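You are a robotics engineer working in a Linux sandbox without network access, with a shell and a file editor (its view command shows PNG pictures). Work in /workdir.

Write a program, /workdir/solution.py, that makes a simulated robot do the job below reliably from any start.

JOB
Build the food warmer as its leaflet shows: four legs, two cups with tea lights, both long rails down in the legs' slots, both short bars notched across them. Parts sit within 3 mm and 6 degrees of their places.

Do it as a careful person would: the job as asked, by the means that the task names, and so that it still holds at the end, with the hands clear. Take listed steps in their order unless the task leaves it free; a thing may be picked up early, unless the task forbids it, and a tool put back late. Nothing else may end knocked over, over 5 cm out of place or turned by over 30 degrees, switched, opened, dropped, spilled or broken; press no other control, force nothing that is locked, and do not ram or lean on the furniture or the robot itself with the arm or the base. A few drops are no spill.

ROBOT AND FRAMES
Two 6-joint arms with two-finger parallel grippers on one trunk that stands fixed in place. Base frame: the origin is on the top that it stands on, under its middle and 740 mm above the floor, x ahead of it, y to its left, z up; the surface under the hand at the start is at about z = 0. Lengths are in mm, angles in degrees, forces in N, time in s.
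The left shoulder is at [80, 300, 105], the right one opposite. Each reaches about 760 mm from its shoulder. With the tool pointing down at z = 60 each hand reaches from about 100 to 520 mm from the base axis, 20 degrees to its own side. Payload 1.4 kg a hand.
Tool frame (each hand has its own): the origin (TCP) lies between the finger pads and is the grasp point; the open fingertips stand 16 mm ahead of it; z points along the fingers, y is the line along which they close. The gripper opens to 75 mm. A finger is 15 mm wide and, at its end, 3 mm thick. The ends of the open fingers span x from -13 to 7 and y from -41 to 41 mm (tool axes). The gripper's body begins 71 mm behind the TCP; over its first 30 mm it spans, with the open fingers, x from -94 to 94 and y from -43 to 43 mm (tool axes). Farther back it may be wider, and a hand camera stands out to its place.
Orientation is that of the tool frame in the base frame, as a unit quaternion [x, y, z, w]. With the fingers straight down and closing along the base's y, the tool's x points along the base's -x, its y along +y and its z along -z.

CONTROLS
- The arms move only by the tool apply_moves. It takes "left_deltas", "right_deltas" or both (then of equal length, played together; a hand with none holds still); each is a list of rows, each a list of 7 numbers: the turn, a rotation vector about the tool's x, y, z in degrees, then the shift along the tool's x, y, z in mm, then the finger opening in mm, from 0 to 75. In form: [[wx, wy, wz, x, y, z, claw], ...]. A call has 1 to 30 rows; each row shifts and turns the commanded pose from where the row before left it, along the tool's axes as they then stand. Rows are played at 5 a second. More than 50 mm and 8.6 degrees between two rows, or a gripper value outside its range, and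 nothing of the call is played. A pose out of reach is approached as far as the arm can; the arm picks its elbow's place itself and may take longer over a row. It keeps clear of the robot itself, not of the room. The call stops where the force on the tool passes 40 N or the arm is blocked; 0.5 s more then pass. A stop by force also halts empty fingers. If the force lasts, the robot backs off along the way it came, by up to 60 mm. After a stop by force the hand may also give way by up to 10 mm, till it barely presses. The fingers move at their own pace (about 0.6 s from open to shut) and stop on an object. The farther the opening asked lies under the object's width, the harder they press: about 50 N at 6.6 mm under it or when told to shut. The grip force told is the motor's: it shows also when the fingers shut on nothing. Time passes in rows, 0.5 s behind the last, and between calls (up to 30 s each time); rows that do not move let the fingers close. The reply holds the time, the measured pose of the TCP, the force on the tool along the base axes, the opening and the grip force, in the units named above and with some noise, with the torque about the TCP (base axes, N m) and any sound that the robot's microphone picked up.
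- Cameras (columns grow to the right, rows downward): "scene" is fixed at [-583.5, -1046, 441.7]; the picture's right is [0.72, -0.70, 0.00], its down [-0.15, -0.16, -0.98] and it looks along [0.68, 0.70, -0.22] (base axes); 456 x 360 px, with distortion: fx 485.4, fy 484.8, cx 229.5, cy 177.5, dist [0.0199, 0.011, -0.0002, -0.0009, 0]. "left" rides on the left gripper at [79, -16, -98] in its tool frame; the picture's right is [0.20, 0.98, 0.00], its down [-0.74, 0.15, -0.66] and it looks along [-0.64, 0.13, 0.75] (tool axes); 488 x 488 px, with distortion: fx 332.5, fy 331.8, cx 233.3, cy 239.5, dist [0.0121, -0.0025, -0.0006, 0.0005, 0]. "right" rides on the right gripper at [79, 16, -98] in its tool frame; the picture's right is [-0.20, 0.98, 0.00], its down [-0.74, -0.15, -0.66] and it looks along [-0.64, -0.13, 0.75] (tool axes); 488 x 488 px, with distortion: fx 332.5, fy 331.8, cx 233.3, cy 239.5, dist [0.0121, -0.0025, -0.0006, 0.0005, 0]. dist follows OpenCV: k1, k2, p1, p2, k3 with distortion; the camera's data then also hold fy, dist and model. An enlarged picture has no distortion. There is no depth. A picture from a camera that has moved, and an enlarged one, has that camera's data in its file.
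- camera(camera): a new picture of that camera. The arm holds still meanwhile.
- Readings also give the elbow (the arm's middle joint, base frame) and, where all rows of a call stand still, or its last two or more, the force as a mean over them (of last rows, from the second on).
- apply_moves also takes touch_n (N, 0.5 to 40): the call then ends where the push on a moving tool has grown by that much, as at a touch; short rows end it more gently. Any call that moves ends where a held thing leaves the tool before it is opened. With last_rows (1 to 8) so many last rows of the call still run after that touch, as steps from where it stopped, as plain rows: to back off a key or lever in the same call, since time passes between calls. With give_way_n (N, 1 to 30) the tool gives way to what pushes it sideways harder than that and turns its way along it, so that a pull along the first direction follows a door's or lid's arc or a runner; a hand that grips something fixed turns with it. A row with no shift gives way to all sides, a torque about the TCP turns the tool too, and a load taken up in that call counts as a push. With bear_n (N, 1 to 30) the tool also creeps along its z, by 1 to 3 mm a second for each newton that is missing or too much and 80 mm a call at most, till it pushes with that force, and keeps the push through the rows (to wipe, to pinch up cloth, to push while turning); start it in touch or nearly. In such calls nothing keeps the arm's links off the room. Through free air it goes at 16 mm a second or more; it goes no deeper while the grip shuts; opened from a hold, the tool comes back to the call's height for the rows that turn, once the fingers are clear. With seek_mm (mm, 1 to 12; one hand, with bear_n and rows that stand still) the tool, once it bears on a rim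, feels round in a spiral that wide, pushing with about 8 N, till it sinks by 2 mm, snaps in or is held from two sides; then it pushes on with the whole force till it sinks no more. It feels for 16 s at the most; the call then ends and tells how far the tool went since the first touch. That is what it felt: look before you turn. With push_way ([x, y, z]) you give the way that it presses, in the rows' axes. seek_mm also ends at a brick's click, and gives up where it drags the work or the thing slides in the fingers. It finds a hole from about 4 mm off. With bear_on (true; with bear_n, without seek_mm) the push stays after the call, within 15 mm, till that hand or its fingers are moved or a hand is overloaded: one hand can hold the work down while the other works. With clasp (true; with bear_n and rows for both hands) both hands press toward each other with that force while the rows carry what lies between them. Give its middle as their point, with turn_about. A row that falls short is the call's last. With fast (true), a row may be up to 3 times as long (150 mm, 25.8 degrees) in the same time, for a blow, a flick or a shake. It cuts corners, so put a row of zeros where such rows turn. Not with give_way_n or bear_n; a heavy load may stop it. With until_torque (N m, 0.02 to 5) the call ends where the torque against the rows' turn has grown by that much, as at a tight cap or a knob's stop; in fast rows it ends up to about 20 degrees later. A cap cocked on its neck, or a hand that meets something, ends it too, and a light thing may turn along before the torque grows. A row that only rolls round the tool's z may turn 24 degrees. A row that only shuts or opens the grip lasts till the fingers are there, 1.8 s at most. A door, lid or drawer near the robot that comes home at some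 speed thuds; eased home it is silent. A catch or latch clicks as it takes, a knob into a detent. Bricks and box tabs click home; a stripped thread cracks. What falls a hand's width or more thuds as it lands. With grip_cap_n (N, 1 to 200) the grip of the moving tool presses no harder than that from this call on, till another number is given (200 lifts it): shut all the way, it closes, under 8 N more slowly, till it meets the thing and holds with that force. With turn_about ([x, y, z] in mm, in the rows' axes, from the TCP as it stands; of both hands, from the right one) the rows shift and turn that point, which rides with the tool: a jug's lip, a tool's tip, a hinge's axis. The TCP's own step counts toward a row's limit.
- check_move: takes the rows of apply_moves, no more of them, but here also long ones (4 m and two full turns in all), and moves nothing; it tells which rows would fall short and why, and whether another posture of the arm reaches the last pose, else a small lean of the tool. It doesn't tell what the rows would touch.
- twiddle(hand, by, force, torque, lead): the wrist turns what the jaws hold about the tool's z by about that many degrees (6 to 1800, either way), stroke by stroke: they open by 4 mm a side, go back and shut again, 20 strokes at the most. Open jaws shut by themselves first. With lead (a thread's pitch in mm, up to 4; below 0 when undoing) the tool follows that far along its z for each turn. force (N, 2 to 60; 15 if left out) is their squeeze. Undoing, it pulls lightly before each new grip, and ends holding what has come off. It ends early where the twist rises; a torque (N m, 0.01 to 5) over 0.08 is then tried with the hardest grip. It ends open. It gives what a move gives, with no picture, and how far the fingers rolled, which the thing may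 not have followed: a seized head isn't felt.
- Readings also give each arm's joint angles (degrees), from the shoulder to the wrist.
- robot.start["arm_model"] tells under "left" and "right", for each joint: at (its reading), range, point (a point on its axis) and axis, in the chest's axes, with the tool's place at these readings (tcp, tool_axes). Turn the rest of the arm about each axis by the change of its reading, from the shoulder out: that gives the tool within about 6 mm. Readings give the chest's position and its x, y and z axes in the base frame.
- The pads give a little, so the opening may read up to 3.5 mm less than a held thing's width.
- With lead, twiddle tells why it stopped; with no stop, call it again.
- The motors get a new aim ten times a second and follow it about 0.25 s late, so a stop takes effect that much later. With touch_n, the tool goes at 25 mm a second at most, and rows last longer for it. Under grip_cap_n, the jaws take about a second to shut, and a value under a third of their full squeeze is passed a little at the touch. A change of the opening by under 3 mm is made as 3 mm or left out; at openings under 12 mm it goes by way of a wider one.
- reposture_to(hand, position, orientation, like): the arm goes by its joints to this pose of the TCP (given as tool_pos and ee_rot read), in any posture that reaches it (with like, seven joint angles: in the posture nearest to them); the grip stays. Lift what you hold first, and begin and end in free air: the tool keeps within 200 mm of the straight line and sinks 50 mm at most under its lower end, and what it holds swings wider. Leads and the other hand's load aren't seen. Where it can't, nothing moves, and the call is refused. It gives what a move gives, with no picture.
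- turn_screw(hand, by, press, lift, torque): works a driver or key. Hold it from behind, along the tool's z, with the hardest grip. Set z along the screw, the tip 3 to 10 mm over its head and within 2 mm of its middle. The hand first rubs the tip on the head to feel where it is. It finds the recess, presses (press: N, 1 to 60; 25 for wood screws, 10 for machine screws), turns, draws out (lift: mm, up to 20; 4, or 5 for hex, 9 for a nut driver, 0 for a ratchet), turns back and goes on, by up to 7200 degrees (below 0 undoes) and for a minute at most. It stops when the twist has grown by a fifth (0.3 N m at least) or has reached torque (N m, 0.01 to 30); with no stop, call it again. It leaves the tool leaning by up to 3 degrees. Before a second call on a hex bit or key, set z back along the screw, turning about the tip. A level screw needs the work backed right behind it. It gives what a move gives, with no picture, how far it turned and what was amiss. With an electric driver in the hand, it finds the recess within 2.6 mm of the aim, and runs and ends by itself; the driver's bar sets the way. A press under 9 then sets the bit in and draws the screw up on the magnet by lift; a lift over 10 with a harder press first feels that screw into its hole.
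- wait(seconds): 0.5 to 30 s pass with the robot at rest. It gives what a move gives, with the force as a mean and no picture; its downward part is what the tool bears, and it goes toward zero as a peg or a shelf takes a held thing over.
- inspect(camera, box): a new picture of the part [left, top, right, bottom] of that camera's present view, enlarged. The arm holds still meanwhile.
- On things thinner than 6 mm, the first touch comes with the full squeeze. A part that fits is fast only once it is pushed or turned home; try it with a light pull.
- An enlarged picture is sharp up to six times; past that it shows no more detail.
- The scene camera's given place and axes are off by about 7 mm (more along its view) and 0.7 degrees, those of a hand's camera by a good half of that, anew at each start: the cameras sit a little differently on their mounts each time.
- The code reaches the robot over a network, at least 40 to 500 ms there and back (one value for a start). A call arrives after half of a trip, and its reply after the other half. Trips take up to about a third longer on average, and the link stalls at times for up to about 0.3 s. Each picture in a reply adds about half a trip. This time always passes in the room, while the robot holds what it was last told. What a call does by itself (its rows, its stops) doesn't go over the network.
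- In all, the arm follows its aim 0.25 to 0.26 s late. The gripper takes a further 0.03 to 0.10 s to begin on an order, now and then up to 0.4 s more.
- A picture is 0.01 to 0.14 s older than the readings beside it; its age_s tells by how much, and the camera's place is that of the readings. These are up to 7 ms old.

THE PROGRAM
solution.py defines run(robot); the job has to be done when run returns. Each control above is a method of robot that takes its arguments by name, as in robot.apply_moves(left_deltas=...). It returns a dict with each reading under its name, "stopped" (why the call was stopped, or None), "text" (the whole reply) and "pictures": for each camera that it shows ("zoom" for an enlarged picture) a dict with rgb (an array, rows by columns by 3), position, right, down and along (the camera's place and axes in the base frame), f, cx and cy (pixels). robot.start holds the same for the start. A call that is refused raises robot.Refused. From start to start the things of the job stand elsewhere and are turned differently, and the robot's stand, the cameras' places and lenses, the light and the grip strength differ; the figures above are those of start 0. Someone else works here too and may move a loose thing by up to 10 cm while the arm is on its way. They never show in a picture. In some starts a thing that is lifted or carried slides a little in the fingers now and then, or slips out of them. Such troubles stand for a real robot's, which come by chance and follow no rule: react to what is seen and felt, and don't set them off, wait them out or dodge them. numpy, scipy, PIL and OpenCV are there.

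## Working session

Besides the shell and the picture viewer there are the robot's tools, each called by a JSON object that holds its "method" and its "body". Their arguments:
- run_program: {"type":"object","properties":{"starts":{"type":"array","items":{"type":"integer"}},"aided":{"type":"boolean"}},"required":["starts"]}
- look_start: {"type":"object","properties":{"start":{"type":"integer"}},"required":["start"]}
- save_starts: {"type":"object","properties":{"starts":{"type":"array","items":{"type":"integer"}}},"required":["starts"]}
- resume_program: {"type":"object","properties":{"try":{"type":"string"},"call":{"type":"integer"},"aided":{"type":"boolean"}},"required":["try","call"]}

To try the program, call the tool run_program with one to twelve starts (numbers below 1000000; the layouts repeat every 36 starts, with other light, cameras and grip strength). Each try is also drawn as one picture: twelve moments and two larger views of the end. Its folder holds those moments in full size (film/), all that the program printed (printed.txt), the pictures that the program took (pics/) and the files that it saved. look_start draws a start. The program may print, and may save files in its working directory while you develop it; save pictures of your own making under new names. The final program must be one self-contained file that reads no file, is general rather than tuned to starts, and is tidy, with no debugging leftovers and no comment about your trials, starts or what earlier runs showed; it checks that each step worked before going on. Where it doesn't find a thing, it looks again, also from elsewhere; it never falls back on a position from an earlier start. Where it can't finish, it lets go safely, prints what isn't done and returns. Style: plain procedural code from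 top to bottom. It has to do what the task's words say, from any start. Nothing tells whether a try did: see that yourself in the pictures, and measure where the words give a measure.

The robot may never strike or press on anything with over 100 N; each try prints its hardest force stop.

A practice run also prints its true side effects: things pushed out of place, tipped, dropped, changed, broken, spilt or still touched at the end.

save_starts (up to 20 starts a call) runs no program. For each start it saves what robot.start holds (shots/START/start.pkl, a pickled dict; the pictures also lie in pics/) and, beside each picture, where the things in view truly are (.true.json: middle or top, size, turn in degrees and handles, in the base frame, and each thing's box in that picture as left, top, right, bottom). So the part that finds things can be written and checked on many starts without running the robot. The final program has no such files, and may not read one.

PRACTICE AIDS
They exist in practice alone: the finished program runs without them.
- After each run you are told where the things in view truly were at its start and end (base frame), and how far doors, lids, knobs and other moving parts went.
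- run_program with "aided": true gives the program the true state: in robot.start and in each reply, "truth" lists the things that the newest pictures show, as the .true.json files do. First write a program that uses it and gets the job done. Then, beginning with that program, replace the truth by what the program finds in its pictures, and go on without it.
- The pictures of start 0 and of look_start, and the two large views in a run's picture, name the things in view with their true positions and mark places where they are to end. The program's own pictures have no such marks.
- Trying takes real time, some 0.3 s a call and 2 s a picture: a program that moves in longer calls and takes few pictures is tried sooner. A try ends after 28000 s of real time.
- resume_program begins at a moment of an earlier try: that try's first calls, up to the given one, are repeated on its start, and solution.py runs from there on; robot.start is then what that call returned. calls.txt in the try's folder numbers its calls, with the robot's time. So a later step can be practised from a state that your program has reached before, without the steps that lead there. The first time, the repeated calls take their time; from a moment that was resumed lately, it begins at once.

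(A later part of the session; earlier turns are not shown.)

```bash
cd /workdir && cat src/h_move.py src/i_look.py
```

```text
# ---------------------------------------------------------------- moving

JOINT_SETS = np.array(list(itertools.product((0, 1), repeat=6)))[1:]
SCATTER = np.array([0.12, 0.2, 0.28, 0.2, 0.13, 0.15])


def between(hand, start, end, stride):
    """Joint angles from start to end, in rows of at most that length."""
    poses = forward(hand, np.linspace(start, end, 11))
    steps = untwist(inv(poses[:-1]) @ poses[1:])
    count = max(norm(steps[:, :3], axis=1).max() / stride, norm(steps[:, 3:], axis=1).max() / 8) * 10
    return list(np.linspace(start, end, int(count) + 2)[1:])


def play(hand, path, claw=None, rest=0, **options):
    """Leads an arm's aim through a list of joint angles and then rests for some rows."""
    claw = state["claw"][hand] = state["claw"][hand] if claw is None else float(np.clip(claw, 0, 75))
    aims = [state["aim"][hand]]
    for joints in path:
        aims += between(hand, aims[-1], np.clip(joints, LOWEST, HIGHEST), 40)
    aims += aims[-1:] * rest
    poses = forward(hand, np.array(aims))
    rows = [[*step[3:], *step[:3], claw] for step in untwist(inv(poses[:-1]) @ poses[1:]).tolist()]
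    for first in range(0, len(rows), 30):
        state["aim"][hand] = aims[min(first + 30, len(rows))]
        reply = note(state["robot"].apply_moves(**{hand + "_deltas": rows[first:first + 30]}, **options))
        if reply["stopped"] or "out of reach" in reply["text"] or np.abs(state["aim"][hand] - state["joints"][hand]).max() > 15:
            state["aim"][hand], state["sag"][hand] = state["joints"][hand], SAG
            state["adrift"].add(hand)
            raise RuntimeError(f"the {hand} arm did not get through: {reply['stopped'] or 'it fell short'}")


def sag_and_drag(hand, joints):
    """For each row of joint angles: how far the aim has to lie off to bear the weight, and how much more to overcome friction."""
    reach = np.mean([norm(frame[:, :2, 3] - (60, 300 * SIDE[hand]), axis=1) for frame in links(hand, joints)[:3]], 0)
    strain = 1 + np.outer(reach / 350 - 0.73, np.eye(6)[1])
    load = LOAD_SAG[state["held"][hand]["kind"]] if hand in state["held"] else 0
    return (state["sag"][hand] + load) * strain, state["drag"][hand] * strain


def lead(hand, path, free=True, rest=2, **options):
    """Takes the joints through these angles. The aim runs ahead of each moving joint by what its friction takes,
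    and in free air that amount is learnt from where the joint comes to rest."""
    start, path = state["joints"][hand], np.r_[[angles(hand)], path]
    sag, drag = sag_and_drag(hand, path)
    moving, ways = np.ptp(path, axis=0) > 0.04, np.sign(np.diff(path, axis=0))
    resting = start + sag[0] + np.clip(state["aim"][hand] - start - sag[0], -0.6 * drag[0], 0.6 * drag[0])
    aims = np.r_[[start + sag[0] + 0.8 * ways[0] * drag[0]], path[1:] + sag[1:] + ways * (drag[1:] + BACKLASH)]
    play(hand, np.where(moving, aims, resting), rest=rest, **options)
    dbg.led(hand, path, moving, ways[-1], free)  #DBG
    if free:
        stuck = np.abs(state["joints"][hand] - start) < 0.3 * np.abs(path[-1] - path[0])
        miss = (state["aim"][hand] - state["joints"][hand] - sag[-1] - ways[-1] * (drag[-1] - 0.2 * stuck)) * moving
        state["sag"][hand] = np.clip(state["sag"][hand] + 0.3 * miss.clip(-1, 1), SAG - 2, SAG + 2)
        state["drag"][hand] = np.clip(state["drag"][hand] + 0.1 * miss * ways[-1], 0.6 * DRAG, 1.5 * DRAG)


def glide(hand, target, stride=10, **options):
    """Moves the tool straight to a pose."""
    start = true_pose(hand)
    step = untwist(inv(start) @ target)
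    path = readings_for(hand, start @ twist(np.linspace(0, 1, int(norm(step[:3]) / stride) + 2)[:, None] * step))
    lead(hand, path[1:], **options)


def slopes_of(hand, joints, carried):
    """How a frame that the tool carries moves in its own axes for one degree of each joint."""
    poses = true_pose(hand, joints + np.r_[np.zeros((1, 6)), 0.1 * np.eye(6)]) @ carried
    return untwist(inv(poses[0]) @ poses[1:]).T / 0.1


def settle(hand, goal, weights, tries=16):
    """Brings the joints so near to a goal that the weighted error is about one, unless something is in the way. Each joint
    that moves adds some scatter, so each step takes the set of joints that promises most, or all where none promises much."""
    square, sag = weights.T @ weights, state["sag"][hand]
    for tried in range(tries):
        error = weights @ (goal - angles(hand))
        if norm(error) < 1 + 0.5 * tried / tries:
            break
        steps = np.array([np.linalg.solve(square * np.outer(used, used) + 0.02 * np.eye(6), used * (error @ weights))
                          for used in JOINT_SETS])
        costs = norm(error - steps @ weights.T, axis=1) ** 2 + (JOINT_SETS * SCATTER ** 2 + 0.02 * steps ** 2) @ np.diag(square)
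        in_vain = costs.min() > max(0.75 * error @ error, 1.7) and tried < tries / 2
        lead(hand, [angles(hand) + steps[-1 if in_vain else costs.argmin()]])
        if np.abs(state["sag"][hand] - sag).max() > 1:
            state["sag"][hand] = sag
            dbg.say("BLOCKED", hand)  #DBG
            break
    dbg.say("settle", tried, weights @ (goal - angles(hand)))  #DBG


def load_balls(hand, opening):
    """Balls that fill a hand and what it holds."""
    balls = hand_balls(hand, opening)
    if hand in state["held"]:
        part = state["held"][hand]
        balls = np.r_[balls, part_balls(part["kind"], part["in_hand"])]
    return balls


def travel(hand, goal, claw=None):
    """Takes an arm up, across and down to these joint angles, by the lowest way that is well clear of everything."""
    balls, blocks = load_balls(hand, max(state["opening"][hand], claw or 0)), obstacles(hand)
    ladders, heights = [raised(hand, joints, np.arange(0, 300, 15)) for joints in (angles(hand), goal)], []
    for ladder in ladders:
        gaps, lows = clearance(hand, ladder, balls, blocks)
        heights.append(lows.min(1)[np.minimum.accumulate(gaps) > min(gaps[0], 10) - 15])
    routes = []
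    for fold, level in itertools.product((False, True), range(45, 260, 25)):
        up, down = (ladder[:np.argmax(height >= min(level, height.max())) + 1] for ladder, height in zip(ladders, heights))
        corners = [up[-1]] + [np.r_[end[-1][0], mirrored(hand, (0, *FOLDED))[1:]] for end in (up, down) if fold] + [down[-1]]
        gaps, lows = clearance(hand, np.concatenate([np.linspace(a, b, 16) for a, b in zip(corners, corners[1:])]), balls, blocks)
        routes.append((min(gaps.min(), lows.min(), 30), up[1:], corners[1:], down[-2::-1]))
        if routes[-1][0] == 30:
            break
    gap, up, across, down = max(routes, key=lambda route: route[0])
    dbg.say("travel", hand, "gap", gap, len(up), len(across), len(down), goal)  #DBG
    if len(up):
        lead(hand, up, free=False, rest=0)
    lead(hand, across, free=False, claw=claw)
    if len(down):
        lead(hand, down)


def parked(hand):
    return mirrored(hand, (60, *STRETCHED))


def park(hand):
    if hand in state["adrift"] or np.abs(angles(hand) - parked(hand)).max() > 5:
        travel(hand, parked(hand))
        anchor(hand)


def anchor(hand):
    """Ties the aim of a parked arm to the robot's own, since rows only ever tell changes."""
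    pose = forward(hand, parked(hand))
    state["adrift"].discard(hand)
    try:
        note(state["robot"].reposture_to(hand=hand, position=pose[:3, 3].tolist(),
                                         orientation=Rotation.from_matrix(pose[:3, :3]).as_quat().tolist()))
        state["aim"][hand], state["sag"][hand] = parked(hand), SAG
    except state["robot"].Refused:
        play(hand, [parked(hand)])


def viewpoints(hand, target, near, far, count, floor=40, across=None):
    """Up to so many different postures from which a hand's camera sees a point from about so far:
    from above, or at a slant across a given direction."""
    tilt, lean, roll, reach = state["random"].uniform((-15, -45, -130, near), (60, 45, 130, far), (4000, 4)).T
    swing = np.degrees(np.arctan2(target[1] - 300 * SIDE[hand], target[0] - 60))
    turns = turn(2, swing) @ turn(1, -tilt) @ turn(0, lean) @ turn(2, roll) @ TOOL_DOWN
    sights = at(turns @ state["mount"][hand], reach[:, None, None] * unit(np.array([0, -0.35, 1])))[:, 0]
    joints = readings_for(hand, shift(*(target - sights).T) @ turns)
    rays = unit(sights - (turns @ state["mount"][hand])[:, :3, 3])
    slant = np.degrees(np.arccos(-rays[:, 2]))
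    costs = (reach - near) / 100 + ((slant / 45) ** 2 if across is None else (slant / 15 - 3) ** 2 + 12 * (rays @ across) ** 2)
    good = (joint_room(joints) > 5) & (slant < 60)
    good &= np.cumsum(good) < 600
    if good.any():
        gaps, lows = clearance(hand, joints[good], load_balls(hand, 75), obstacles(hand))
        good[good] = (gaps > 35) & (lows.min(1) > floor)
    joints, costs, chosen = joints[good], costs[good], []
    while len(chosen) < min(count, len(joints)):
        apart = np.min([norm(joints - other, axis=1) for other in chosen] + [np.full(len(joints), 120)], axis=0)
        chosen.append(joints[np.argmax(apart / 30 - costs)])
    return chosen


# ---------------------------------------------------------------- looking

FOLDED, STRETCHED = (-36, 8, 81, -24, -108), (-12, -18, 76, -36, -108)
SWEEP = [(swing, *STRETCHED) for swing in (-25, 5, 35, 65, 95)] + [(swing, *FOLDED) for swing in (125, 90, 55, 20, -15, -48)]
# Poses in which a part may be taken for what it seemed to be.
ALIKE = {kind: [np.eye(4), shift(0, 0, SIZE[kind][2]) @ turn(0, 180)] for kind in GATES}
ALIKE["leg"] += [pose @ turn(2, 90) for pose in ALIKE["leg"]]
# The share of its edges by which a part is known.
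ENOUGH = dict(cup=0.42, light=0.3, leg=0.4, rail=0.42, bar=0.42)


def mirrored(hand, joints):
    return np.array(joints, float) * (1 if hand == "left" else np.array([-1, 1, 1, 1, -1, -1]))


def rise(hand):
    """Lifts a hand straight up out of unknown surroundings, and parks it."""
    play(hand, raised(hand, angles(hand), np.arange(20, max(290 - true_pose(hand)[2, 3], 21), 30)))
    play(hand, [parked(hand)])
    anchor(hand)


def sweep(hand, openings):
    """Pictures from high above of all that lies around an arm. The fingers hide other spots as their opening changes."""
    park(hand)
    views = []
    for posture, claw in zip(SWEEP, itertools.cycle(openings)):
        play(hand, [mirrored(hand, posture)], None if hand in state["held"] else claw, rest=3)
        views.append(photo(hand))
    play(hand, [parked(hand)])
    return views


def on_warmer():
    return [part for part in state["parts"] if "place" in part]


def warmer_shape(apart_from=None):
    """The shape of the base with all that sits in it."""
    edges, solids = [SHAPES["base"][0]], list(SHAPES["base"][1])
    for part in on_warmer():
        if part is not apart_from:
            own, pose = SHAPES[part["kind"]][0], part["on_base"]
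            edges.append(np.c_[at(pose, own[:, :3]), at(pose, own[:, 3:6]), own[:, 6], own[:, 7:] @ pose[:3, :3].T])
            solids += placed(SHAPES[part["kind"]][1], pose)
    return np.concatenate(edges), solids


def solids_near(point, apart_from=None):
    """The solids of base, parts and holding fingers that may hide something at this point."""
    near = [(part["kind"], pose_of(part)) for part in state["parts"] if part is not apart_from] + [("base", base_pose())]
    solids = [solid for kind, pose in near if distance(point, part_block(kind, pose)) < 130 for solid in placed(SHAPES[kind][1], pose)]
    return solids + [solid for hand in state["held"] for solid in placed(finger_shape(state["opening"][hand])[1], true_pose(hand))]


def see_base(views, others=(), apart_from=None):
    """Where the base lies as judged from the arm's present posture, or None. The calibration learns from it."""
    fits = []
    for widening in (1, 9):
        fits.append(fit(views, warmer_shape(apart_from), [base_pose()], widening * base_doubt(views[0]), others))
        if fits[0][2] > 0.55:
            break
    seen, covariance, share = max(fits, key=lambda result: result[2])
    if share < 0.35:
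        return None
    in_camera = inv(views[0]["pose"]) @ seen
    learn_from_base(views[0], seen, covariance)
    return [locate_view(view) for view in views][0]["pose"] @ in_camera


def find_base(views):
    """Looks for the base anywhere in these views, and tells whether it was found."""
    before = state["errors"][36:].copy(), state["doubts"].copy()
    for _, patch in patches(from_above(views, (DARK, GREY), (13,)), 112, 80)[:4]:
        state["errors"][36:] = *patch[:2, 3], before[0][2] + (yaw_of(patch) - before[0][2] + 90) % 180 - 90
        state["doubts"][36:], state["doubts"][:, 36:] = 0, 0
        state["doubts"][36:, 36:] = np.diag([15, 15, 4]) ** 2
        if any(see_base([view]) is not None for view in best_views(views, "base", base_pose())[:3]):
            return True
    state["errors"][36:], state["doubts"] = before
    return False


def look_from(hand, postures):
    views = []
    for joints in postures:
        travel(hand, joints)
        views.append(photo(hand))
    return views


def calibrate(hand, views):
    """Learns an arm's errors from the base, seen in the given views and from further postures."""
    for view in best_views(views, "base", base_pose())[:4]:
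        see_base([locate_view(view)])
    target = base_pose()[:3, 3]
    for joints in viewpoints(hand, target, 240, 480, 6, floor=150) or viewpoints(hand, target, 480, 700, 4, floor=150):
        views += look_from(hand, [joints])
        see_base(views[-1:])
    park(hand)


def survey():
    """Calibrates both arms and finds the base, the parts and what else stands around."""
    for hand in SIDE:
        rise(hand)
    views = {hand: sweep(hand, (75, 75, 10)) for hand in SIDE}
    for hand in SIDE:
        calibrate_mount(hand, [view for view in views[hand] if view["opening"] > 70])
        views[hand] = [locate_view(view) for view in views[hand]]
    if not any(find_base(views[hand] or sweep(hand, (10, 75))) for hand in SIDE):
        raise RuntimeError("the base was not found")
    state["fixtures"] = leaflet_blocks(views["left"] + views["right"])
    for hand in SIDE:
        calibrate(hand, views[hand])
    views = [locate_view(view) for hand in SIDE for view in views[hand]]
    for kind in GATES:
        find(kind, views, strays=False)
    dbg.parts()  #DBG
    state["racks"] = [block(shift(*part["pose"][:2, 3], 0) @ turn(2, yaw_of(part["pose"])), 24, 24, 28) for part in loose("leg")
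                      if tilt_of(part["pose"]) < 20]
    edge_y = min(at(part["pose"], [(x * SIZE[part["kind"]][0], 0, 0) for x in (1, -1)])[:, 1].min() for part in state["parts"]) - 65
    state["fixtures"] = leaflet_blocks(views) + [block(shift(500, edge_y - 300, 0), 170, 300, 215),
                                                 block(shift(300, edge_y - 300, 0), 100, 300, 80)]
    dbg.keep(views)  #DBG


def seen_points(view, kind, pose):
    return at(pose, edge_points(view, SHAPES[kind], pose, view["gripper"], 4)[0])


def look_at(hand, kind, pose):
    """A picture, and an enlarged one of the part at this pose and of what lies just under it."""
    view = photo(hand)
    points = seen_points(view, kind, pose)
    return [view] + ([close_up(view, np.r_[points, points - (0, 0, 10)], 16)] if len(points) else [])


def lengthwise(kind, pose, step):
    """Guesses along a long part, since a fit does not slide far that way."""
    return list(pose @ shift(step * np.array([0, -1, 1, -2, 2, -3, 3] if SIZE[kind][0] > 50 else [0]), 0, 0))


def sight(hand, part, spread):
    """Measures a loose part that should be in sight, within about so many mm of where it was.
    A slim part is taken not to stand on its head, and a thin one not to lean by itself."""
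    kind, pose = part["kind"], part["pose"]
    others, guesses = solids_near(middle(kind, pose), part), lengthwise(kind, pose, 2 + spread / 3)
    view = photo(hand)
    yaw = 0.1 if SIZE[kind][3] else spread * min(30 / SIZE[kind][0], 1)
    roll = 0.4 if kind in ("rail", "bar") and tilt_of(pose) < 10 else 1.5
    frame = inv(pose) @ shift(*middle(kind, pose)) @ turn(2, yaw_of(pose) if kind in ("rail", "bar") else 0)
    covariance = doubt((spread / len(guesses) ** 0.5, spread, spread / 2, roll, 1.5, yaw), frame)
    pose, _, share = fit([view], SHAPES[kind], guesses, covariance, others)
    points = seen_points(view, kind, pose)
    if len(points):
        guesses = [alike for alike in pose @ np.array(ALIKE[kind]) if SIZE[kind][3] or tilt_of(alike) < 140]
        covariance = doubt((1.5, 1.5, 2, roll, 1.5, min(yaw, 3)), frame)
        pose, _, share = fit([view, close_up(view, points)], SHAPES[kind], guesses, covariance, others)
    dbg.say("sight", share, dbg.off(kind, pose))  #DBG
    if share < ENOUGH[kind]:
        forget(part)
        raise RuntimeError(f"a {kind} is no longer where it was")
    part["pose"] = pose


def forget(part):
    """Drops a part from the list unless it is held, and remembers where to look for it."""
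    if all(part is not held for held in state["held"].values()):
        state["last_seen"][part["kind"]] = middle(part["kind"], part["pose"])
        state["given_up"].append((part["kind"], middle(part["kind"], part["pose"])))
        state["parts"] = [other for other in state["parts"] if other is not part]


def see_held(hand, views):
    """Measures how the part lies in the hand. It can only have slid and turned between the pads."""
    part = state["held"][hand]
    kind, tool = part["kind"], views[0]["tool"]
    views = [dict(view, pose=views[0]["pose"], gripper=views[0]["gripper"]) for view in views]
    pads, gripped = tool @ shift(*PAD), shift(*-PAD) @ inv(part["grasp"])
    x, _, z, _, angle, _ = untwist(shift(*-PAD - part["bias"]) @ part["in_hand"] @ inv(gripped))
    slid, others = shift(x, 0, z) @ turn(1, angle) @ gripped, solids_near(tool[:3, 3], part)
    pose, _, share = fit(views, HELD_SHAPES[kind], [pads @ slid], doubt((1.5, 0.3, 1.5, 0.4, 2, 0.4), inv(slid)), others)
    if share < 0.68:
        down = -pads[2, :3] * (1, 0, 1)
        guesses = [pads @ shift(*way * down) @ turn(1, angle) @ slid for way in (0, 12, 24) for angle in (0, -18, 18)]
        moved, _, moved_share = fit(views, HELD_SHAPES[kind], guesses + lengthwise(kind, pose, 4),
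                                    doubt((4, 0.3, 5, 0.4, 8, 0.4), inv(slid)), others)
        if moved_share > share + 0.04:
            pose, share = moved, moved_share
            dbg.say("SLID", kind, share, untwist(inv(pads) @ pose @ inv(gripped)))  #DBG
    if share < 0.45:
        raise RuntimeError(f"the {kind} has moved in the hand")
    part["in_hand"] = shift(*part["bias"]) @ inv(tool) @ pose


def measure(hand):
    """Measures the held part, and gives the pose of the base under it."""
    part = state["held"][hand]
    for _ in range(2):
        views = look_at(hand, part["kind"], pose_of(part))
        see_held(hand, views)
        base = see_base(views, placed(SHAPES[part["kind"]][1], pose_of(part)))
        if base is not None:
            return base
    state["last_seen"]["base"] = base_pose()[:3, 3]
    raise RuntimeError("the base is no longer where it was")


def look_for(kind):
    """Looks for a thing around where it was last seen, and then everywhere."""
    spot = state["last_seen"].pop(kind, base_pose()[:3, 3]) * (1, 1, 0)
    views = []
    for hand, everywhere in itertools.product(sorted(SIDE, key=lambda hand: -SIDE[hand] * spot[1]), (False, True)):
        park(OTHER[hand])
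        views += sweep(hand, (10, 75, 75)) if everywhere else look_from(hand, viewpoints(hand, spot, 240, 450, 4, floor=150))
        dbg.looked(kind, views)  #DBG
        if kind == "base" and views and find_base(views):
            return
        if kind != "base":
            find(kind, [locate_view(view) for view in views], strays=True)
            dbg.parts()  #DBG
            if not missing(kind):
                return
```

```bash
cd /workdir && cat src/d_arm.py && sed -n 1,60p src/a_geometry.py && cat exp/map.py | head -60 && cat tools/pl.py
```

```text
# ---------------------------------------------------------------- readings and calibration

BACKLASH = np.array([0.16, 0.03, 0.03, 0.07, 0.1, 0.1])
DRAG, SAG = np.array([0.5, 1.4, 1.1, 1.2, 1.05, 0.75]), np.array([0, -0.3, -0.25, 0, 0, 0])
LOAD_SAG = {kind: np.array([0, -1, -1, -1, 0, 0]) * sag for kind, sag in dict(cup=0, light=0, leg=0.45, rail=0.65, bar=0.45).items()}
ARM_DOUBT = [4, 4, 2, 0.6, 0.6, 0.01] + [1.5] * 6 + [0.7] * 3 + [0.2] * 3


def track(hand, pose):
    """Keeps the joint angles for a reading of the tool's pose, and the play that their change has taken up."""
    joints = inverse(hand, pose)
    play_left = state["play"][hand] - joints + state["joints"].get(hand, joints)
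    state["joints"][hand], state["play"][hand] = joints, play_left.clip(-BACKLASH, BACKLASH)


def angles(hand):
    """The joint readings, corrected for the play that has been taken up."""
    return state["joints"][hand] + state["play"][hand]


def note(reply):
    """Keeps the readings of a reply."""
    for hand in SIDE:
        pose = shift(*reply[hand + "_tool_pos"])
        pose[:3, :3] = Rotation.from_quat(reply[hand + "_ee_rot"]).as_matrix()
        track(hand, pose)
        state["opening"][hand] = reply[hand + "_opening"]
    dbg.noted(reply)  #DBG
    return reply


def camera_pose(picture):
    pose = shift(*picture["position"])
    pose[:3, :3] = Rotation.from_matrix(np.c_[picture["right"], picture["down"], picture["along"]]).as_matrix()
    return pose


def arm_errors(hand, errors=None):
    """How an arm's foot, joints and tool lie off their readings, out of the vector of all that is calibrated."""
    errors = state["errors"] if errors is None else errors
    foot, offsets, tool = np.split(errors[:18] if hand == "left" else errors[18:36], 3)
    origin = shift(60, 300 * SIDE[hand], 0)
    return origin @ twist(foot) @ inv(origin), offsets, twist(tool)


def true_pose(hand, joints=None, errors=None):
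    """Where the tool truly is at these readings, or now."""
    foot, offsets, tool = arm_errors(hand, errors)
    return foot @ forward(hand, (angles(hand) if joints is None else joints) + offsets) @ tool


def readings_for(hand, pose):
    """What the joints read when the tool truly is at this pose."""
    foot, offsets, tool = arm_errors(hand)
    return inverse(hand, inv(foot) @ pose @ inv(tool)) - offsets


def base_pose(errors=None):
    x, y, yaw = (state["errors"] if errors is None else errors)[36:]
    return shift(x, y, 0) @ turn(2, yaw)


def begin(robot):
    state.clear()
    state.update(robot=robot, random=np.random.default_rng(0), parts=[], fixtures=[], racks=[], held={}, last_seen={},
                 given_up=[], tried=[], adrift=set(), joints={}, opening={}, errors=np.zeros(39), doubts=np.diag(np.square(ARM_DOUBT * 2 + [0] * 3)))
    for name, value in dict(play=np.zeros(6), sag=SAG, drag=DRAG, claw=75.0).items():
        state[name] = dict.fromkeys(SIDE, value)
    note(robot.start)
    mounts = {hand: inv(true_pose(hand)) @ camera_pose(robot.start["pictures"][hand]) for hand in SIDE}
    state.update(aim=dict(state["joints"]), mount=dict(mounts), given_mount=mounts)


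def photo(hand):
    return make_view(state["robot"].camera(camera=hand)["pictures"][hand], hand)


def close_up(view, points, margin=12):
    """An enlarged picture of the part of a view that holds these points."""
    size = view["rgb"].shape[0]
    uv = pixels(view, np.asarray(points, float)).clip(0, size)
    half = np.clip(np.ptp(uv, axis=0).max() / 2 + margin, size / 10, size / 2 - 1)
    middle = ((uv.min(0) + uv.max(0)) / 2).clip(half + 0.5, size - half - 0.5)
    reply = state["robot"].inspect(camera=view["hand"], box=np.r_[middle - half, middle + half].round(1).tolist())
    return make_view(reply["pictures"]["zoom"], view["hand"])


def calibrate_mount(hand, views):
    """Finds where a hand's camera sits from how it sees the fingers against the brightest backgrounds."""
    views = sorted(views, key=lambda view: -np.percentile(view["rgb"][150:300], 35))[:5]
    tool, mount = views[0]["tool"], state["mount"][hand]
    views = [dict(view, pose=tool @ mount, gripper=[]) for view in views]
    seen, _, share = fit(views, finger_shape(views[0]["opening"]), [tool], doubt((3.5, 3.5, 3.5, 0.3, 0.3, 0.3), mount))
    if share > 0.4:
        state["mount"][hand] = inv(seen) @ tool @ mount


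def base_sighting(view, errors):
    return inv(true_pose(view["hand"], view["joints"], errors) @ state["mount"][view["hand"]]) @ base_pose(errors)


def sighting_model(view, errors):
    """Where the base should be in the camera's frame, and how that changes with each calibrated number."""
    expected = base_sighting(view, errors)
    changed = np.array([base_sighting(view, errors + 0.01 * row) for row in np.eye(39)])
    return expected, untwist(inv(expected) @ changed).T / 0.01


def play_doubt(view, pose):
    """What the play in the joints leaves open about a thing at this pose."""
    return doubt((0.6, 0.6, 0.6, 0.2, 0.2, 0.2), inv(pose) @ view["tool"])


def base_doubt(view):
    slopes = sighting_model(view, state["errors"])[1]
    return slopes @ state["doubts"] @ slopes.T + play_doubt(view, base_pose())


def learn_from_base(view, seen, covariance):
    """One step of an iterated Kalman filter for the arm's errors and the base's place."""
    measured, noise = inv(view["pose"]) @ seen, 4 * covariance + play_doubt(view, seen)
    before = errors = state["errors"]
    for _ in range(3):
        expected, slopes = sighting_model(view, errors)
        gain = state["doubts"] @ slopes.T @ inv(slopes @ state["doubts"] @ slopes.T + noise)
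        errors = before + gain @ (untwist(inv(expected) @ measured) + slopes @ (errors - before))
    state.update(errors=errors, doubts=state["doubts"] - gain @ slopes @ state["doubts"])
"""Builds the food warmer: cups, tea lights, legs, rails and bars, in the order of its leaflet.

Poses are 4 x 4 matrices in the base frame, in mm and degrees. Parts are found by their colour and
measured by fitting their edges to the hand cameras' pictures. A part's frame lies in the middle of its
underside, with x along its length or its slot.
"""
import itertools

import cv2
import numpy as np
from numpy.linalg import inv, norm
from scipy.spatial import ConvexHull, cKDTree
from scipy.spatial.transform import Rotation

SIDE = {"left": 1, "right": -1}
OTHER = {"left": "right", "right": "left"}
CORNERS = ((1, 1), (-1, 1), (-1, -1), (1, -1))
state = {}


# ---------------------------------------------------------------- poses and solids

def turn(axis, degrees):
    """A turn about axis 0, 1 or 2. Like shift, it also takes arrays."""
    angle = np.radians(degrees)
    i, j = (axis + 1) % 3, (axis + 2) % 3
    pose = np.tile(np.eye(4), np.shape(angle) + (1, 1))
    pose[..., i, i] = pose[..., j, j] = np.cos(angle)
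    pose[..., j, i] = np.sin(angle)
    pose[..., i, j] = -np.sin(angle)
    return pose


def shift(x, y, z):
    pose = np.tile(np.eye(4), np.broadcast(x, y, z).shape + (1, 1))
    pose[..., 0, 3], pose[..., 1, 3], pose[..., 2, 3] = x, y, z
    return pose


def twist(step):
    """The pose for a shift and a rotation vector, six numbers in all."""
    step = np.asarray(step, float)
    pose = shift(step[..., 0], step[..., 1], step[..., 2])
    pose[..., :3, :3] = Rotation.from_rotvec(np.radians(step[..., 3:])).as_matrix()
    return pose


def untwist(pose):
    return np.concatenate([pose[..., :3, 3], np.degrees(Rotation.from_matrix(pose[..., :3, :3]).as_rotvec())], -1)


def at(pose, points):
    """Points given in the frame of a pose (or of each of many), seen from outside."""
    points = np.asarray(points, float)
    if pose.ndim == 2:
        return points @ pose[:3, :3].T + pose[:3, 3]
    return points @ pose[..., :3, :3].swapaxes(-1, -2) + pose[..., None, :3, 3]


def unit(vectors):


def run(robot):
    import pickle
    begin(robot)
    for hand in SIDE:
        rise(hand)
    state["errors"][36:] = 600, 0, 0
    rnd, out = np.random.default_rng(1), []
    hand = "left"
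    for n in range(900):
        what = ("trunk", "trunk", "trunk", "foot", "mast", "other")[n % 6]
        for _ in range(20000):
            centre = dict(trunk=(0, 0, 0), foot=(60, 300, 0), mast=(-40, 0, 0), other=(60, -300, 0))[what]
            z = rnd.uniform(*dict(trunk=(5, 170), foot=(5, 150), mast=(150, 450), other=(10, 300))[what])
            a = rnd.uniform(*dict(trunk=(-70, 100), foot=(-120, 120), mast=(-30, 100), other=(20, 110))[what])
            way = np.array([np.cos(np.radians(a)), np.sin(np.radians(a)), 0])
            r0 = dict(trunk=200, foot=240, mast=230, other=300)[what]
            R = turn(2, rnd.uniform(0, 360)) @ turn(1, rnd.uniform(0, 40)) @ turn(2, rnd.uniform(0, 360)) @ TOOL_DOWN
            pts = np.array(centre) + (0, 0, z) + way * (r0 - 7 * np.arange(24))[:, None]
            P = shift(*pts.T) @ R
            Q = inverse(hand, P)
            ok = np.minimum.accumulate(joint_room(Q)) > 1
            if ok.sum() >= dict(trunk=22, foot=14, mast=18, other=12)[what]:
                break
        else:
            continue
        P, Q = P[ok], Q[ok]
        high = raised(hand, Q[0], [100])[0]
        path = np.r_[np.linspace(parked(hand), high, 6), Q]
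        poses = forward(hand, path)
        claw = float(rnd.choice([20, 40, 75]))
        rows = [[*s[3:], *s[:3], claw] for s in untwist(inv(poses[:-1]) @ poses[1:]).tolist()]
        try:
            r = robot.check_move(left_deltas=rows)
            text = r["text"]
        except robot.Refused as e:
            text = "REFUSED " + str(e)
        out.append((what, path[1:], claw, text))
        if n < 6:
            print(what, text)
    pickle.dump(out, open("map.pkl", "wb"))
from sv import *
from tab import things
LEAF={2:(583,-215),4:(583,-15),5:(583,-215),9:(583,-215),11:(583,-115),15:(583,-215),20:(583,-115),21:(583,-215),22:(533,35),24:(583,-215),26:(583,-215),30:(583,-115),31:(533,-165),32:(583,85),34:(583,-215)}
EXTRA={6:[(191,199)],32:[(501,375)]}
def setup(s):
    T=things(s); state.clear()
    class R: start=pickle.load(open('shots/%d/start.pkl'%s,'rb'))
    begin(R); state['joints']={h:parked(h) for h in SIDE}; state['aim']=dict(state['joints']); state['play']={h:np.zeros(6) for h in SIDE}
    B=[tpose(t) for t in T if kind_of(t)=='base'][0]; state['errors'][36:]=B[0,3],B[1,3],yaw_of(B)
    state['parts']=[dict(kind=kind_of(t),pose=tpose(t)) for t in T if kind_of(t) in GATES]+[dict(kind='cup',pose=shift(*p,0)) for p in EXTRA.get(s,[])]
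    L=[t['centre'][:2] for t in T if kind_of(t)=='leaflet']; L=L[0] if L else LEAF[s]
    lo=min(at(p['pose'],[(SIZE[p['kind']][0]*a,0,0) for a in(1,-1)])[:,1].min() for p in state['parts'])-65
    state['racks']=[block(shift(*p['pose'][:2,3],0)@turn(2,yaw_of(p['pose'])),24,24,28) for p in loose('leg')]
    state['fixtures']=[leaflet_block(shift(L[0]-96,L[1],0)),block(shift(500,lo-300,0),170,300,215),block(shift(300,lo-300,0),100,300,80)]
if __name__=='__main__':
  for s in (map(int,sys.argv[1:]) if len(sys.argv)>1 else range(36)):
    setup(s); out=[]; t0=time.time(); C=[]; dbg.say=lambda *a: C.append(a)
    out.append('far%.0f'%max(norm(p['pose'][:2,3]-base_pose()[:2,3]) for p in state['parts']))
    out.append('vp%s'%[len(viewpoints(h,base_pose()[:3,3],240,480,6,150)) or -len(viewpoints(h,base_pose()[:3,3],480,700,6,150)) for h in SIDE])
    while open_places():
        pl=open_places(); k=PLACES[pl[0]][0]; job=None
        try: job=choose_job(pl)
        except RuntimeError: pass
        if not job:
            out.append(k+':NONE'); part=(loose(k) or [dict(kind=k)])[0]; place=pl[0]
            if 'pose' not in part: state['parts'].append(part)
        else:
            part,h,P,g,place=job; out.append('%s%s%.0f'%(k[:2],h[0].upper(),max(c[2] for c in C[-1][2]) if C[-1][0]=='jobs' else -C[-1][2][0][1]))
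            if place in SIDE: place=pl[0]
        part.update(place=place,on_base=PLACES[place][1])
    print(s,*out,'%.0fs'%(time.time()-t0))
```

```bash
cd /workdir && sed -n 60,167p src/a_geometry.py; find . -name map.pkl; ls tools
```

```text
def unit(vectors):
    return vectors / np.maximum(norm(vectors, axis=-1, keepdims=True), 1e-9)


def yaw_of(pose):
    return np.degrees(np.arctan2(pose[1, 0], pose[0, 0]))


def tilt_of(pose):
    return np.degrees(np.arccos(np.clip(pose[2, 2], -1, 1)))


def carry_over(pose):
    """Takes a small twist from the frame of the pose into the outer frame."""
    axes = pose[:3, :3]
    return np.block([[axes, np.radians(np.cross(pose[:3, 3], axes.T).T)], [np.zeros((3, 3)), axes]])


def doubt(deviations, frame=np.eye(4)):
    """The covariance of a twist that has these deviations in the given frame."""
    carry = carry_over(frame)
    return carry @ np.diag(np.square(deviations)) @ carry.T


def narrower(first, second):
    """What is left of two independent doubts."""
    return inv(inv(first + 1e-6 * np.eye(6)) + inv(second + 1e-6 * np.eye(6)))


def box(low, high):
    """A solid is convex and is kept as its corners and its planes (normal, distance)."""
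    low, high = np.minimum(low, high), np.maximum(low, high)
    corners = np.array(list(itertools.product(*zip(low, high))), float)
    return corners, np.c_[np.r_[np.eye(3), -np.eye(3)], np.r_[high, -low]]


def hull(corners):
    planes = np.unique(ConvexHull(corners).equations.round(4), axis=0)
    return np.array(corners, float), planes * [1, 1, 1, -1]


def rim(radius, z, count, centre=(0, 0)):
    angle = np.arange(count) * 2 * np.pi / count
    return np.c_[centre[0] + radius * np.cos(angle), centre[1] + radius * np.sin(angle), np.full(count, z)]


def drum(radius, low, high, centre=(0, 0), count=16):
    return hull(np.r_[rim(radius, low, count, centre), rim(radius, high, count, centre)])


def placed(solids, pose):
    moved = []
    for corners, planes in solids:
        normals = planes[:, :3] @ pose[:3, :3].T
        moved.append((at(pose, corners), np.c_[normals, planes[:, 3] + normals @ pose[:3, 3]]))
    return moved


def hidden(points, eye, solids, grow):
    """Which of the points lie behind a solid as seen from the eye."""
    result = np.zeros(len(points), bool)
    for _, planes in solids:
        rate = (points - eye) @ planes[:, :3].T
        rate[np.abs(rate) < 1e-9] = 1e-9
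        cut = (planes[:, 3] + grow - planes[:, :3] @ eye) / rate
        result |= np.where(rate < 0, cut, 0).max(1) < np.where(rate > 0, cut, 1).min(1).clip(max=1)
    return result


# ---------------------------------------------------------------- the arms

UPPER_ARM, FOREARM, FOREARM_ANGLE = 264, np.hypot(245, 60), np.arctan2(60, 245)
FLANGE_TO_TOOL = turn(1, 90) @ shift(44, 0, 166.3)
LOWEST, HIGHEST = np.array([-140, -87, -65, -87.5, -87.5, -117.5]), np.array([140, 117, 84, 87.5, 87.5, 117.5])
TOOL_DOWN = turn(1, 180)


def links(hand, joints):
    """The frames of elbow, wrist, hand root and tool at these joint angles."""
    q = np.moveaxis(joints, -1, 0)
    elbow = shift(60, 300 * SIDE[hand], 105) @ turn(2, q[0]) @ shift(20, 0, 0) @ turn(1, q[1]) @ shift(0, 0, UPPER_ARM)
    wrist = elbow @ turn(1, q[2]) @ shift(245, 0, 60)
    root = wrist @ turn(1, q[3]) @ shift(74, 0, 0)
    return elbow, wrist, root, root @ turn(2, q[4]) @ turn(0, q[5]) @ FLANGE_TO_TOOL


def forward(hand, joints):
    return links(hand, joints)[3]


def inverse(hand, pose):
    """The joint angles for a pose of the tool, or for each of many. A stretched elbow is past its limit."""
    flange = shift(-60, -300 * SIDE[hand], -105) @ pose @ inv(FLANGE_TO_TOOL)
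    swing = np.arctan2(flange[..., 1, 3], flange[..., 0, 3])
    flange = turn(2, -np.degrees(swing)) @ flange
    side = np.arcsin(np.clip(flange[..., 1, 0], -1, 1))
    pitch = np.arctan2(-flange[..., 2, 0], flange[..., 0, 0])
    roll = np.arctan2(-flange[..., 1, 2], flange[..., 1, 1])
    out, up = flange[..., 0, 3] - 20 - 74 * np.cos(pitch), flange[..., 2, 3] + 74 * np.sin(pitch)
    bend = np.arccos(np.clip((out ** 2 + up ** 2 - UPPER_ARM ** 2 - FOREARM ** 2) / (2 * UPPER_ARM * FOREARM), -1, 1))
    shoulder = np.arctan2(out, up) - np.arctan2(FOREARM * np.sin(bend), UPPER_ARM + FOREARM * np.cos(bend))
    elbow = bend + FOREARM_ANGLE - np.pi / 2
    return np.degrees(np.stack([swing, shoulder, elbow, pitch - shoulder - elbow, side, roll], -1))


def joint_room(joints):
    """How many degrees the nearest joint limit is away. The elbow's limit lies short of the stretch."""
    return np.minimum(joints - LOWEST, HIGHEST - joints).min(-1)
./runs/025_start0/map.pkl
__pycache__
b1.py
b2.py
b3.py
b4.py
b5.py
b6.py
body.py
build.py
cal1.py
cal2.py
dbg.py
dev.py
ed.py
eng.py
fing.py
fingers.pkl
fingersP.pkl
fm.py
fr3.py
fr4.py
fr5.py
fric.py
fric2.py
fs.py
geo1.py
geo2.py
geo3.py
gm.py
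held.pkl
held.py
kin.py
lag.py
layouts.py
lg.sh
lib.py
mapfit.py
mapfit2.py
mapfit3.py
mont.py
pl.py
rd.py
rng.sh
short.py
shp.py
shp2.py
st.py
sum24.py
surv.py
surv2.py
surv3.py
sv.py
sv1.py
sv2.py
sv3.py
sv4.py
sv5.py
t1.py
t10.py
t11.py
t12.py
t13.py
t14.py
t15.py
t15s.py
t16.py
t17.py
t2.py
t20.py
t21.py
t22.py
t23.py
t24.py
t25.py
t26.py
t27.py
t3.py
t4.py
t5.py
t6.py
t7.py
t8.py
t9.py
tab.py
zm.py
```

```bash
cd /workdir && grep -l "robot's body" runs/02[0-9]_start*/calls.txt | head -20; grep -h "robot's body" runs/026_start20/calls.txt | cut -c1-400 | head; ls runs/026_start20
```

```text
calls.txt
ck
dbg.txt
film
film.png
fits
log.pkl
looked_0091.pkl
looked_0169.pkl
looked_0482.pkl
looked_0581.pkl
looked_0613.pkl
looked_0646.pkl
pics
printed.txt
solution.py
surveyed.pkl
```

```bash
cd /workdir && cat tools/short.py tools/mapfit3.py; python tools/short.py 026_start20 026_start22 026_start15 026_start4 2>&1 | cut -c1-330; grep -n "TROUBLE" runs/026_start20/dbg.txt | cut -c1-200
```

```text
import sys,pickle,glob,re,numpy as np
np.set_printoptions(precision=0,suppress=True,linewidth=170)
for d in sys.argv[1:]:
    L=pickle.load(open(f'runs/{d}/log.pkl','rb'))['log']; last=None; n=0
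    for e in L:
        t=e['r']['text']
        if e['r'].get('stopped') or 'out of reach' in t:
            m=re.search(r'out of reach[^\n]*',t); s=(e['r'].get('stopped') or m[0])[:150]
            h='left' if 'left' in (e['r'].get('stopped') or t[max(0,m.start()-60):m.end()]) else 'right'
            key=re.sub(r'[\d.]+','',s)
            if key!=last or n<1: print(d,e['call'],h,s,'|q',e['q'][h],'tool',np.array(e['r'][h+'_tool_pos']))
            n=n+1 if key==last else 0; last=key
from mapfit import *
def pts(q,op):
    B=hand_balls('left',op); A,S=arm_balls('left',q); return np.r_[at(forward('left',q),B[:,:3]),A], np.r_[B[:,3],S]
def arr(L): return np.array([b[0] for b in L]),np.array([b[1] for b in L])
for what,cands in (('trunk',[(48,60,30,-14,0),(60,75,45,-14,0),(66,80,45,-14,0),(66,85,50,-14,0),(70,80,50,-14,0),(66,80,45,-20,20),(66,80,45,-25,30),(70,85,50,-20,15)]),('foot',[(42,150),(60,150),(70,150),(80,150),(85,150),(70,180),(80,180)])):
    Bd=arr([pts(qb,c) for w,why,ok,qb,c in D if why and 'body' in why and w==what and (what=='foot' or forward('left',qb)[2,3]<110)])
    Ok=arr([pts(q,c) for w,why,ok,qb,c in D if w==what for q in ok[:-2] if forward('left',q)[2,3]<110])
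    for c in cands:
        bl=[block(np.eye(4),0,0,c[1],c[0]),block(shift(c[4],0,0)@turn(1,c[3]),0,0,700,c[2])] if what=='trunk' else [block(shift(60,300,0),0,0,c[1],c[0])]
        g=lambda P,S:np.min([distance(P,b)-S for b in bl],0).min(1)
        b=g(*Bd); print(what,c,'boundary gap pct',np.percentile(b,[25,50,75,90,97]).round(),'covered %.2f'%(b<4).mean(),'lost ok %.3f'%(g(*Ok)<2).mean())
026_start20 96 left stopped in row 8 (left hand): the force on the tool passed its limit at 40 N (the readings are from after the stop) (hand on the robot's body); the co |q [ 89. -33.  49.  66.  11. -44.] tool [ 60. 430.  72.]
026_start20 104 left out of reach, approached as far as the arm can: row 4 (row 4: the arm would meet the robot's body; short by 7.0 mm and 0.0 degrees) |q [ 93. -33.  47.  68. -12.  64.] tool [ 48. 445.  82.]
026_start20 111 left out of reach, approached as far as the arm can: row 4 (row 4: the arm would meet the robot's body; short by 8.0 mm and 0.0 degrees) |q [ 84. -30.  45.  74.  14. -96.] tool [ 77. 448.  81.]
026_start20 469 left stopped in row 9 (left hand): the held thing left the tool; the commanded pose is now the measured one |q [-21.  20.   5.  33.   5. -13.] tool [478. 143.  74.]
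026_start20 565 left stopped in row 7 (left hand): the held thing left the tool; the commanded pose is now the measured one |q [-53.  30. -11.  62.  -8.  42.] tool [312. -21.  68.]
026_start22 120 left out of reach, approached as far as the arm can: row 9 (row 9: the arm would meet the robot's body; short by 9.0 mm and 0.0 degrees) |q [ 19. -31.  52.  67.   3. -41.] tool [167. 318.  56.]
026_start15 126 left stopped in row 12 (left hand): the held thing left the tool; the commanded pose is now the measured one |q [  4. -22.  48.  37.  -1.   5.] tool [296. 320.  61.]
026_start15 563 left out of reach, approached as far as the arm can: row 2 (row 2: the arm would meet the robot's body; short by 7.0 mm and 1.0 degrees) |q [-52. -23.  51.  41.  -1.   4.] tool [189. 135.  46.]
026_start4 438 right out of reach, approached as far as the arm can: row 11 (row 11: the arm would meet the other arm; short by 8.0 mm and 8.0 degrees) |q [ 79.  24. -43.  58.   1.  55.] tool [117. 208. 313.]
026_start4 453 right stopped in row 12 (right hand): the arm was blocked; the commanded pose is now the measured one |q [ 73.  27. -10.  16.  19. -11.] tool [181. 254. 163.]
026_start4 465 right stopped in row 4 (right hand): the arm was blocked; the commanded pose is now the measured one |q [ 72.  25.  -3.   6.  21. -10.] tool [182. 256. 162.]
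244:[ 96  310s] TROUBLE the left arm did not get through: stopped in row 8 (left hand): the force on the tool passed its limit at 40 N (the readings are from after the stop) (hand on the robot's body)
252:[104  320s] TROUBLE the left arm did not get through: it fell short
260:[111  329s] TROUBLE the left arm did not get through: it fell short
268:[118  338s] TROUBLE the left arm did not get through: it fell short
316:[159  414s] TROUBLE a cup is no longer where it was
601:[413  806s] TROUBLE a leg does not sit in its place
661:[469  907s] TROUBLE the left arm did not get through: stopped in row 9 (left hand): the held thing left the tool; the commanded pose is now the measured one
798:[565 1102s] TROUBLE the left arm did not get through: stopped in row 7 (left hand): the held thing left the tool; the commanded pose is now the measured one
875:[599 1178s] TROUBLE the fingers missed a bar
945:[630 1244s] TROUBLE the fingers missed a bar
```

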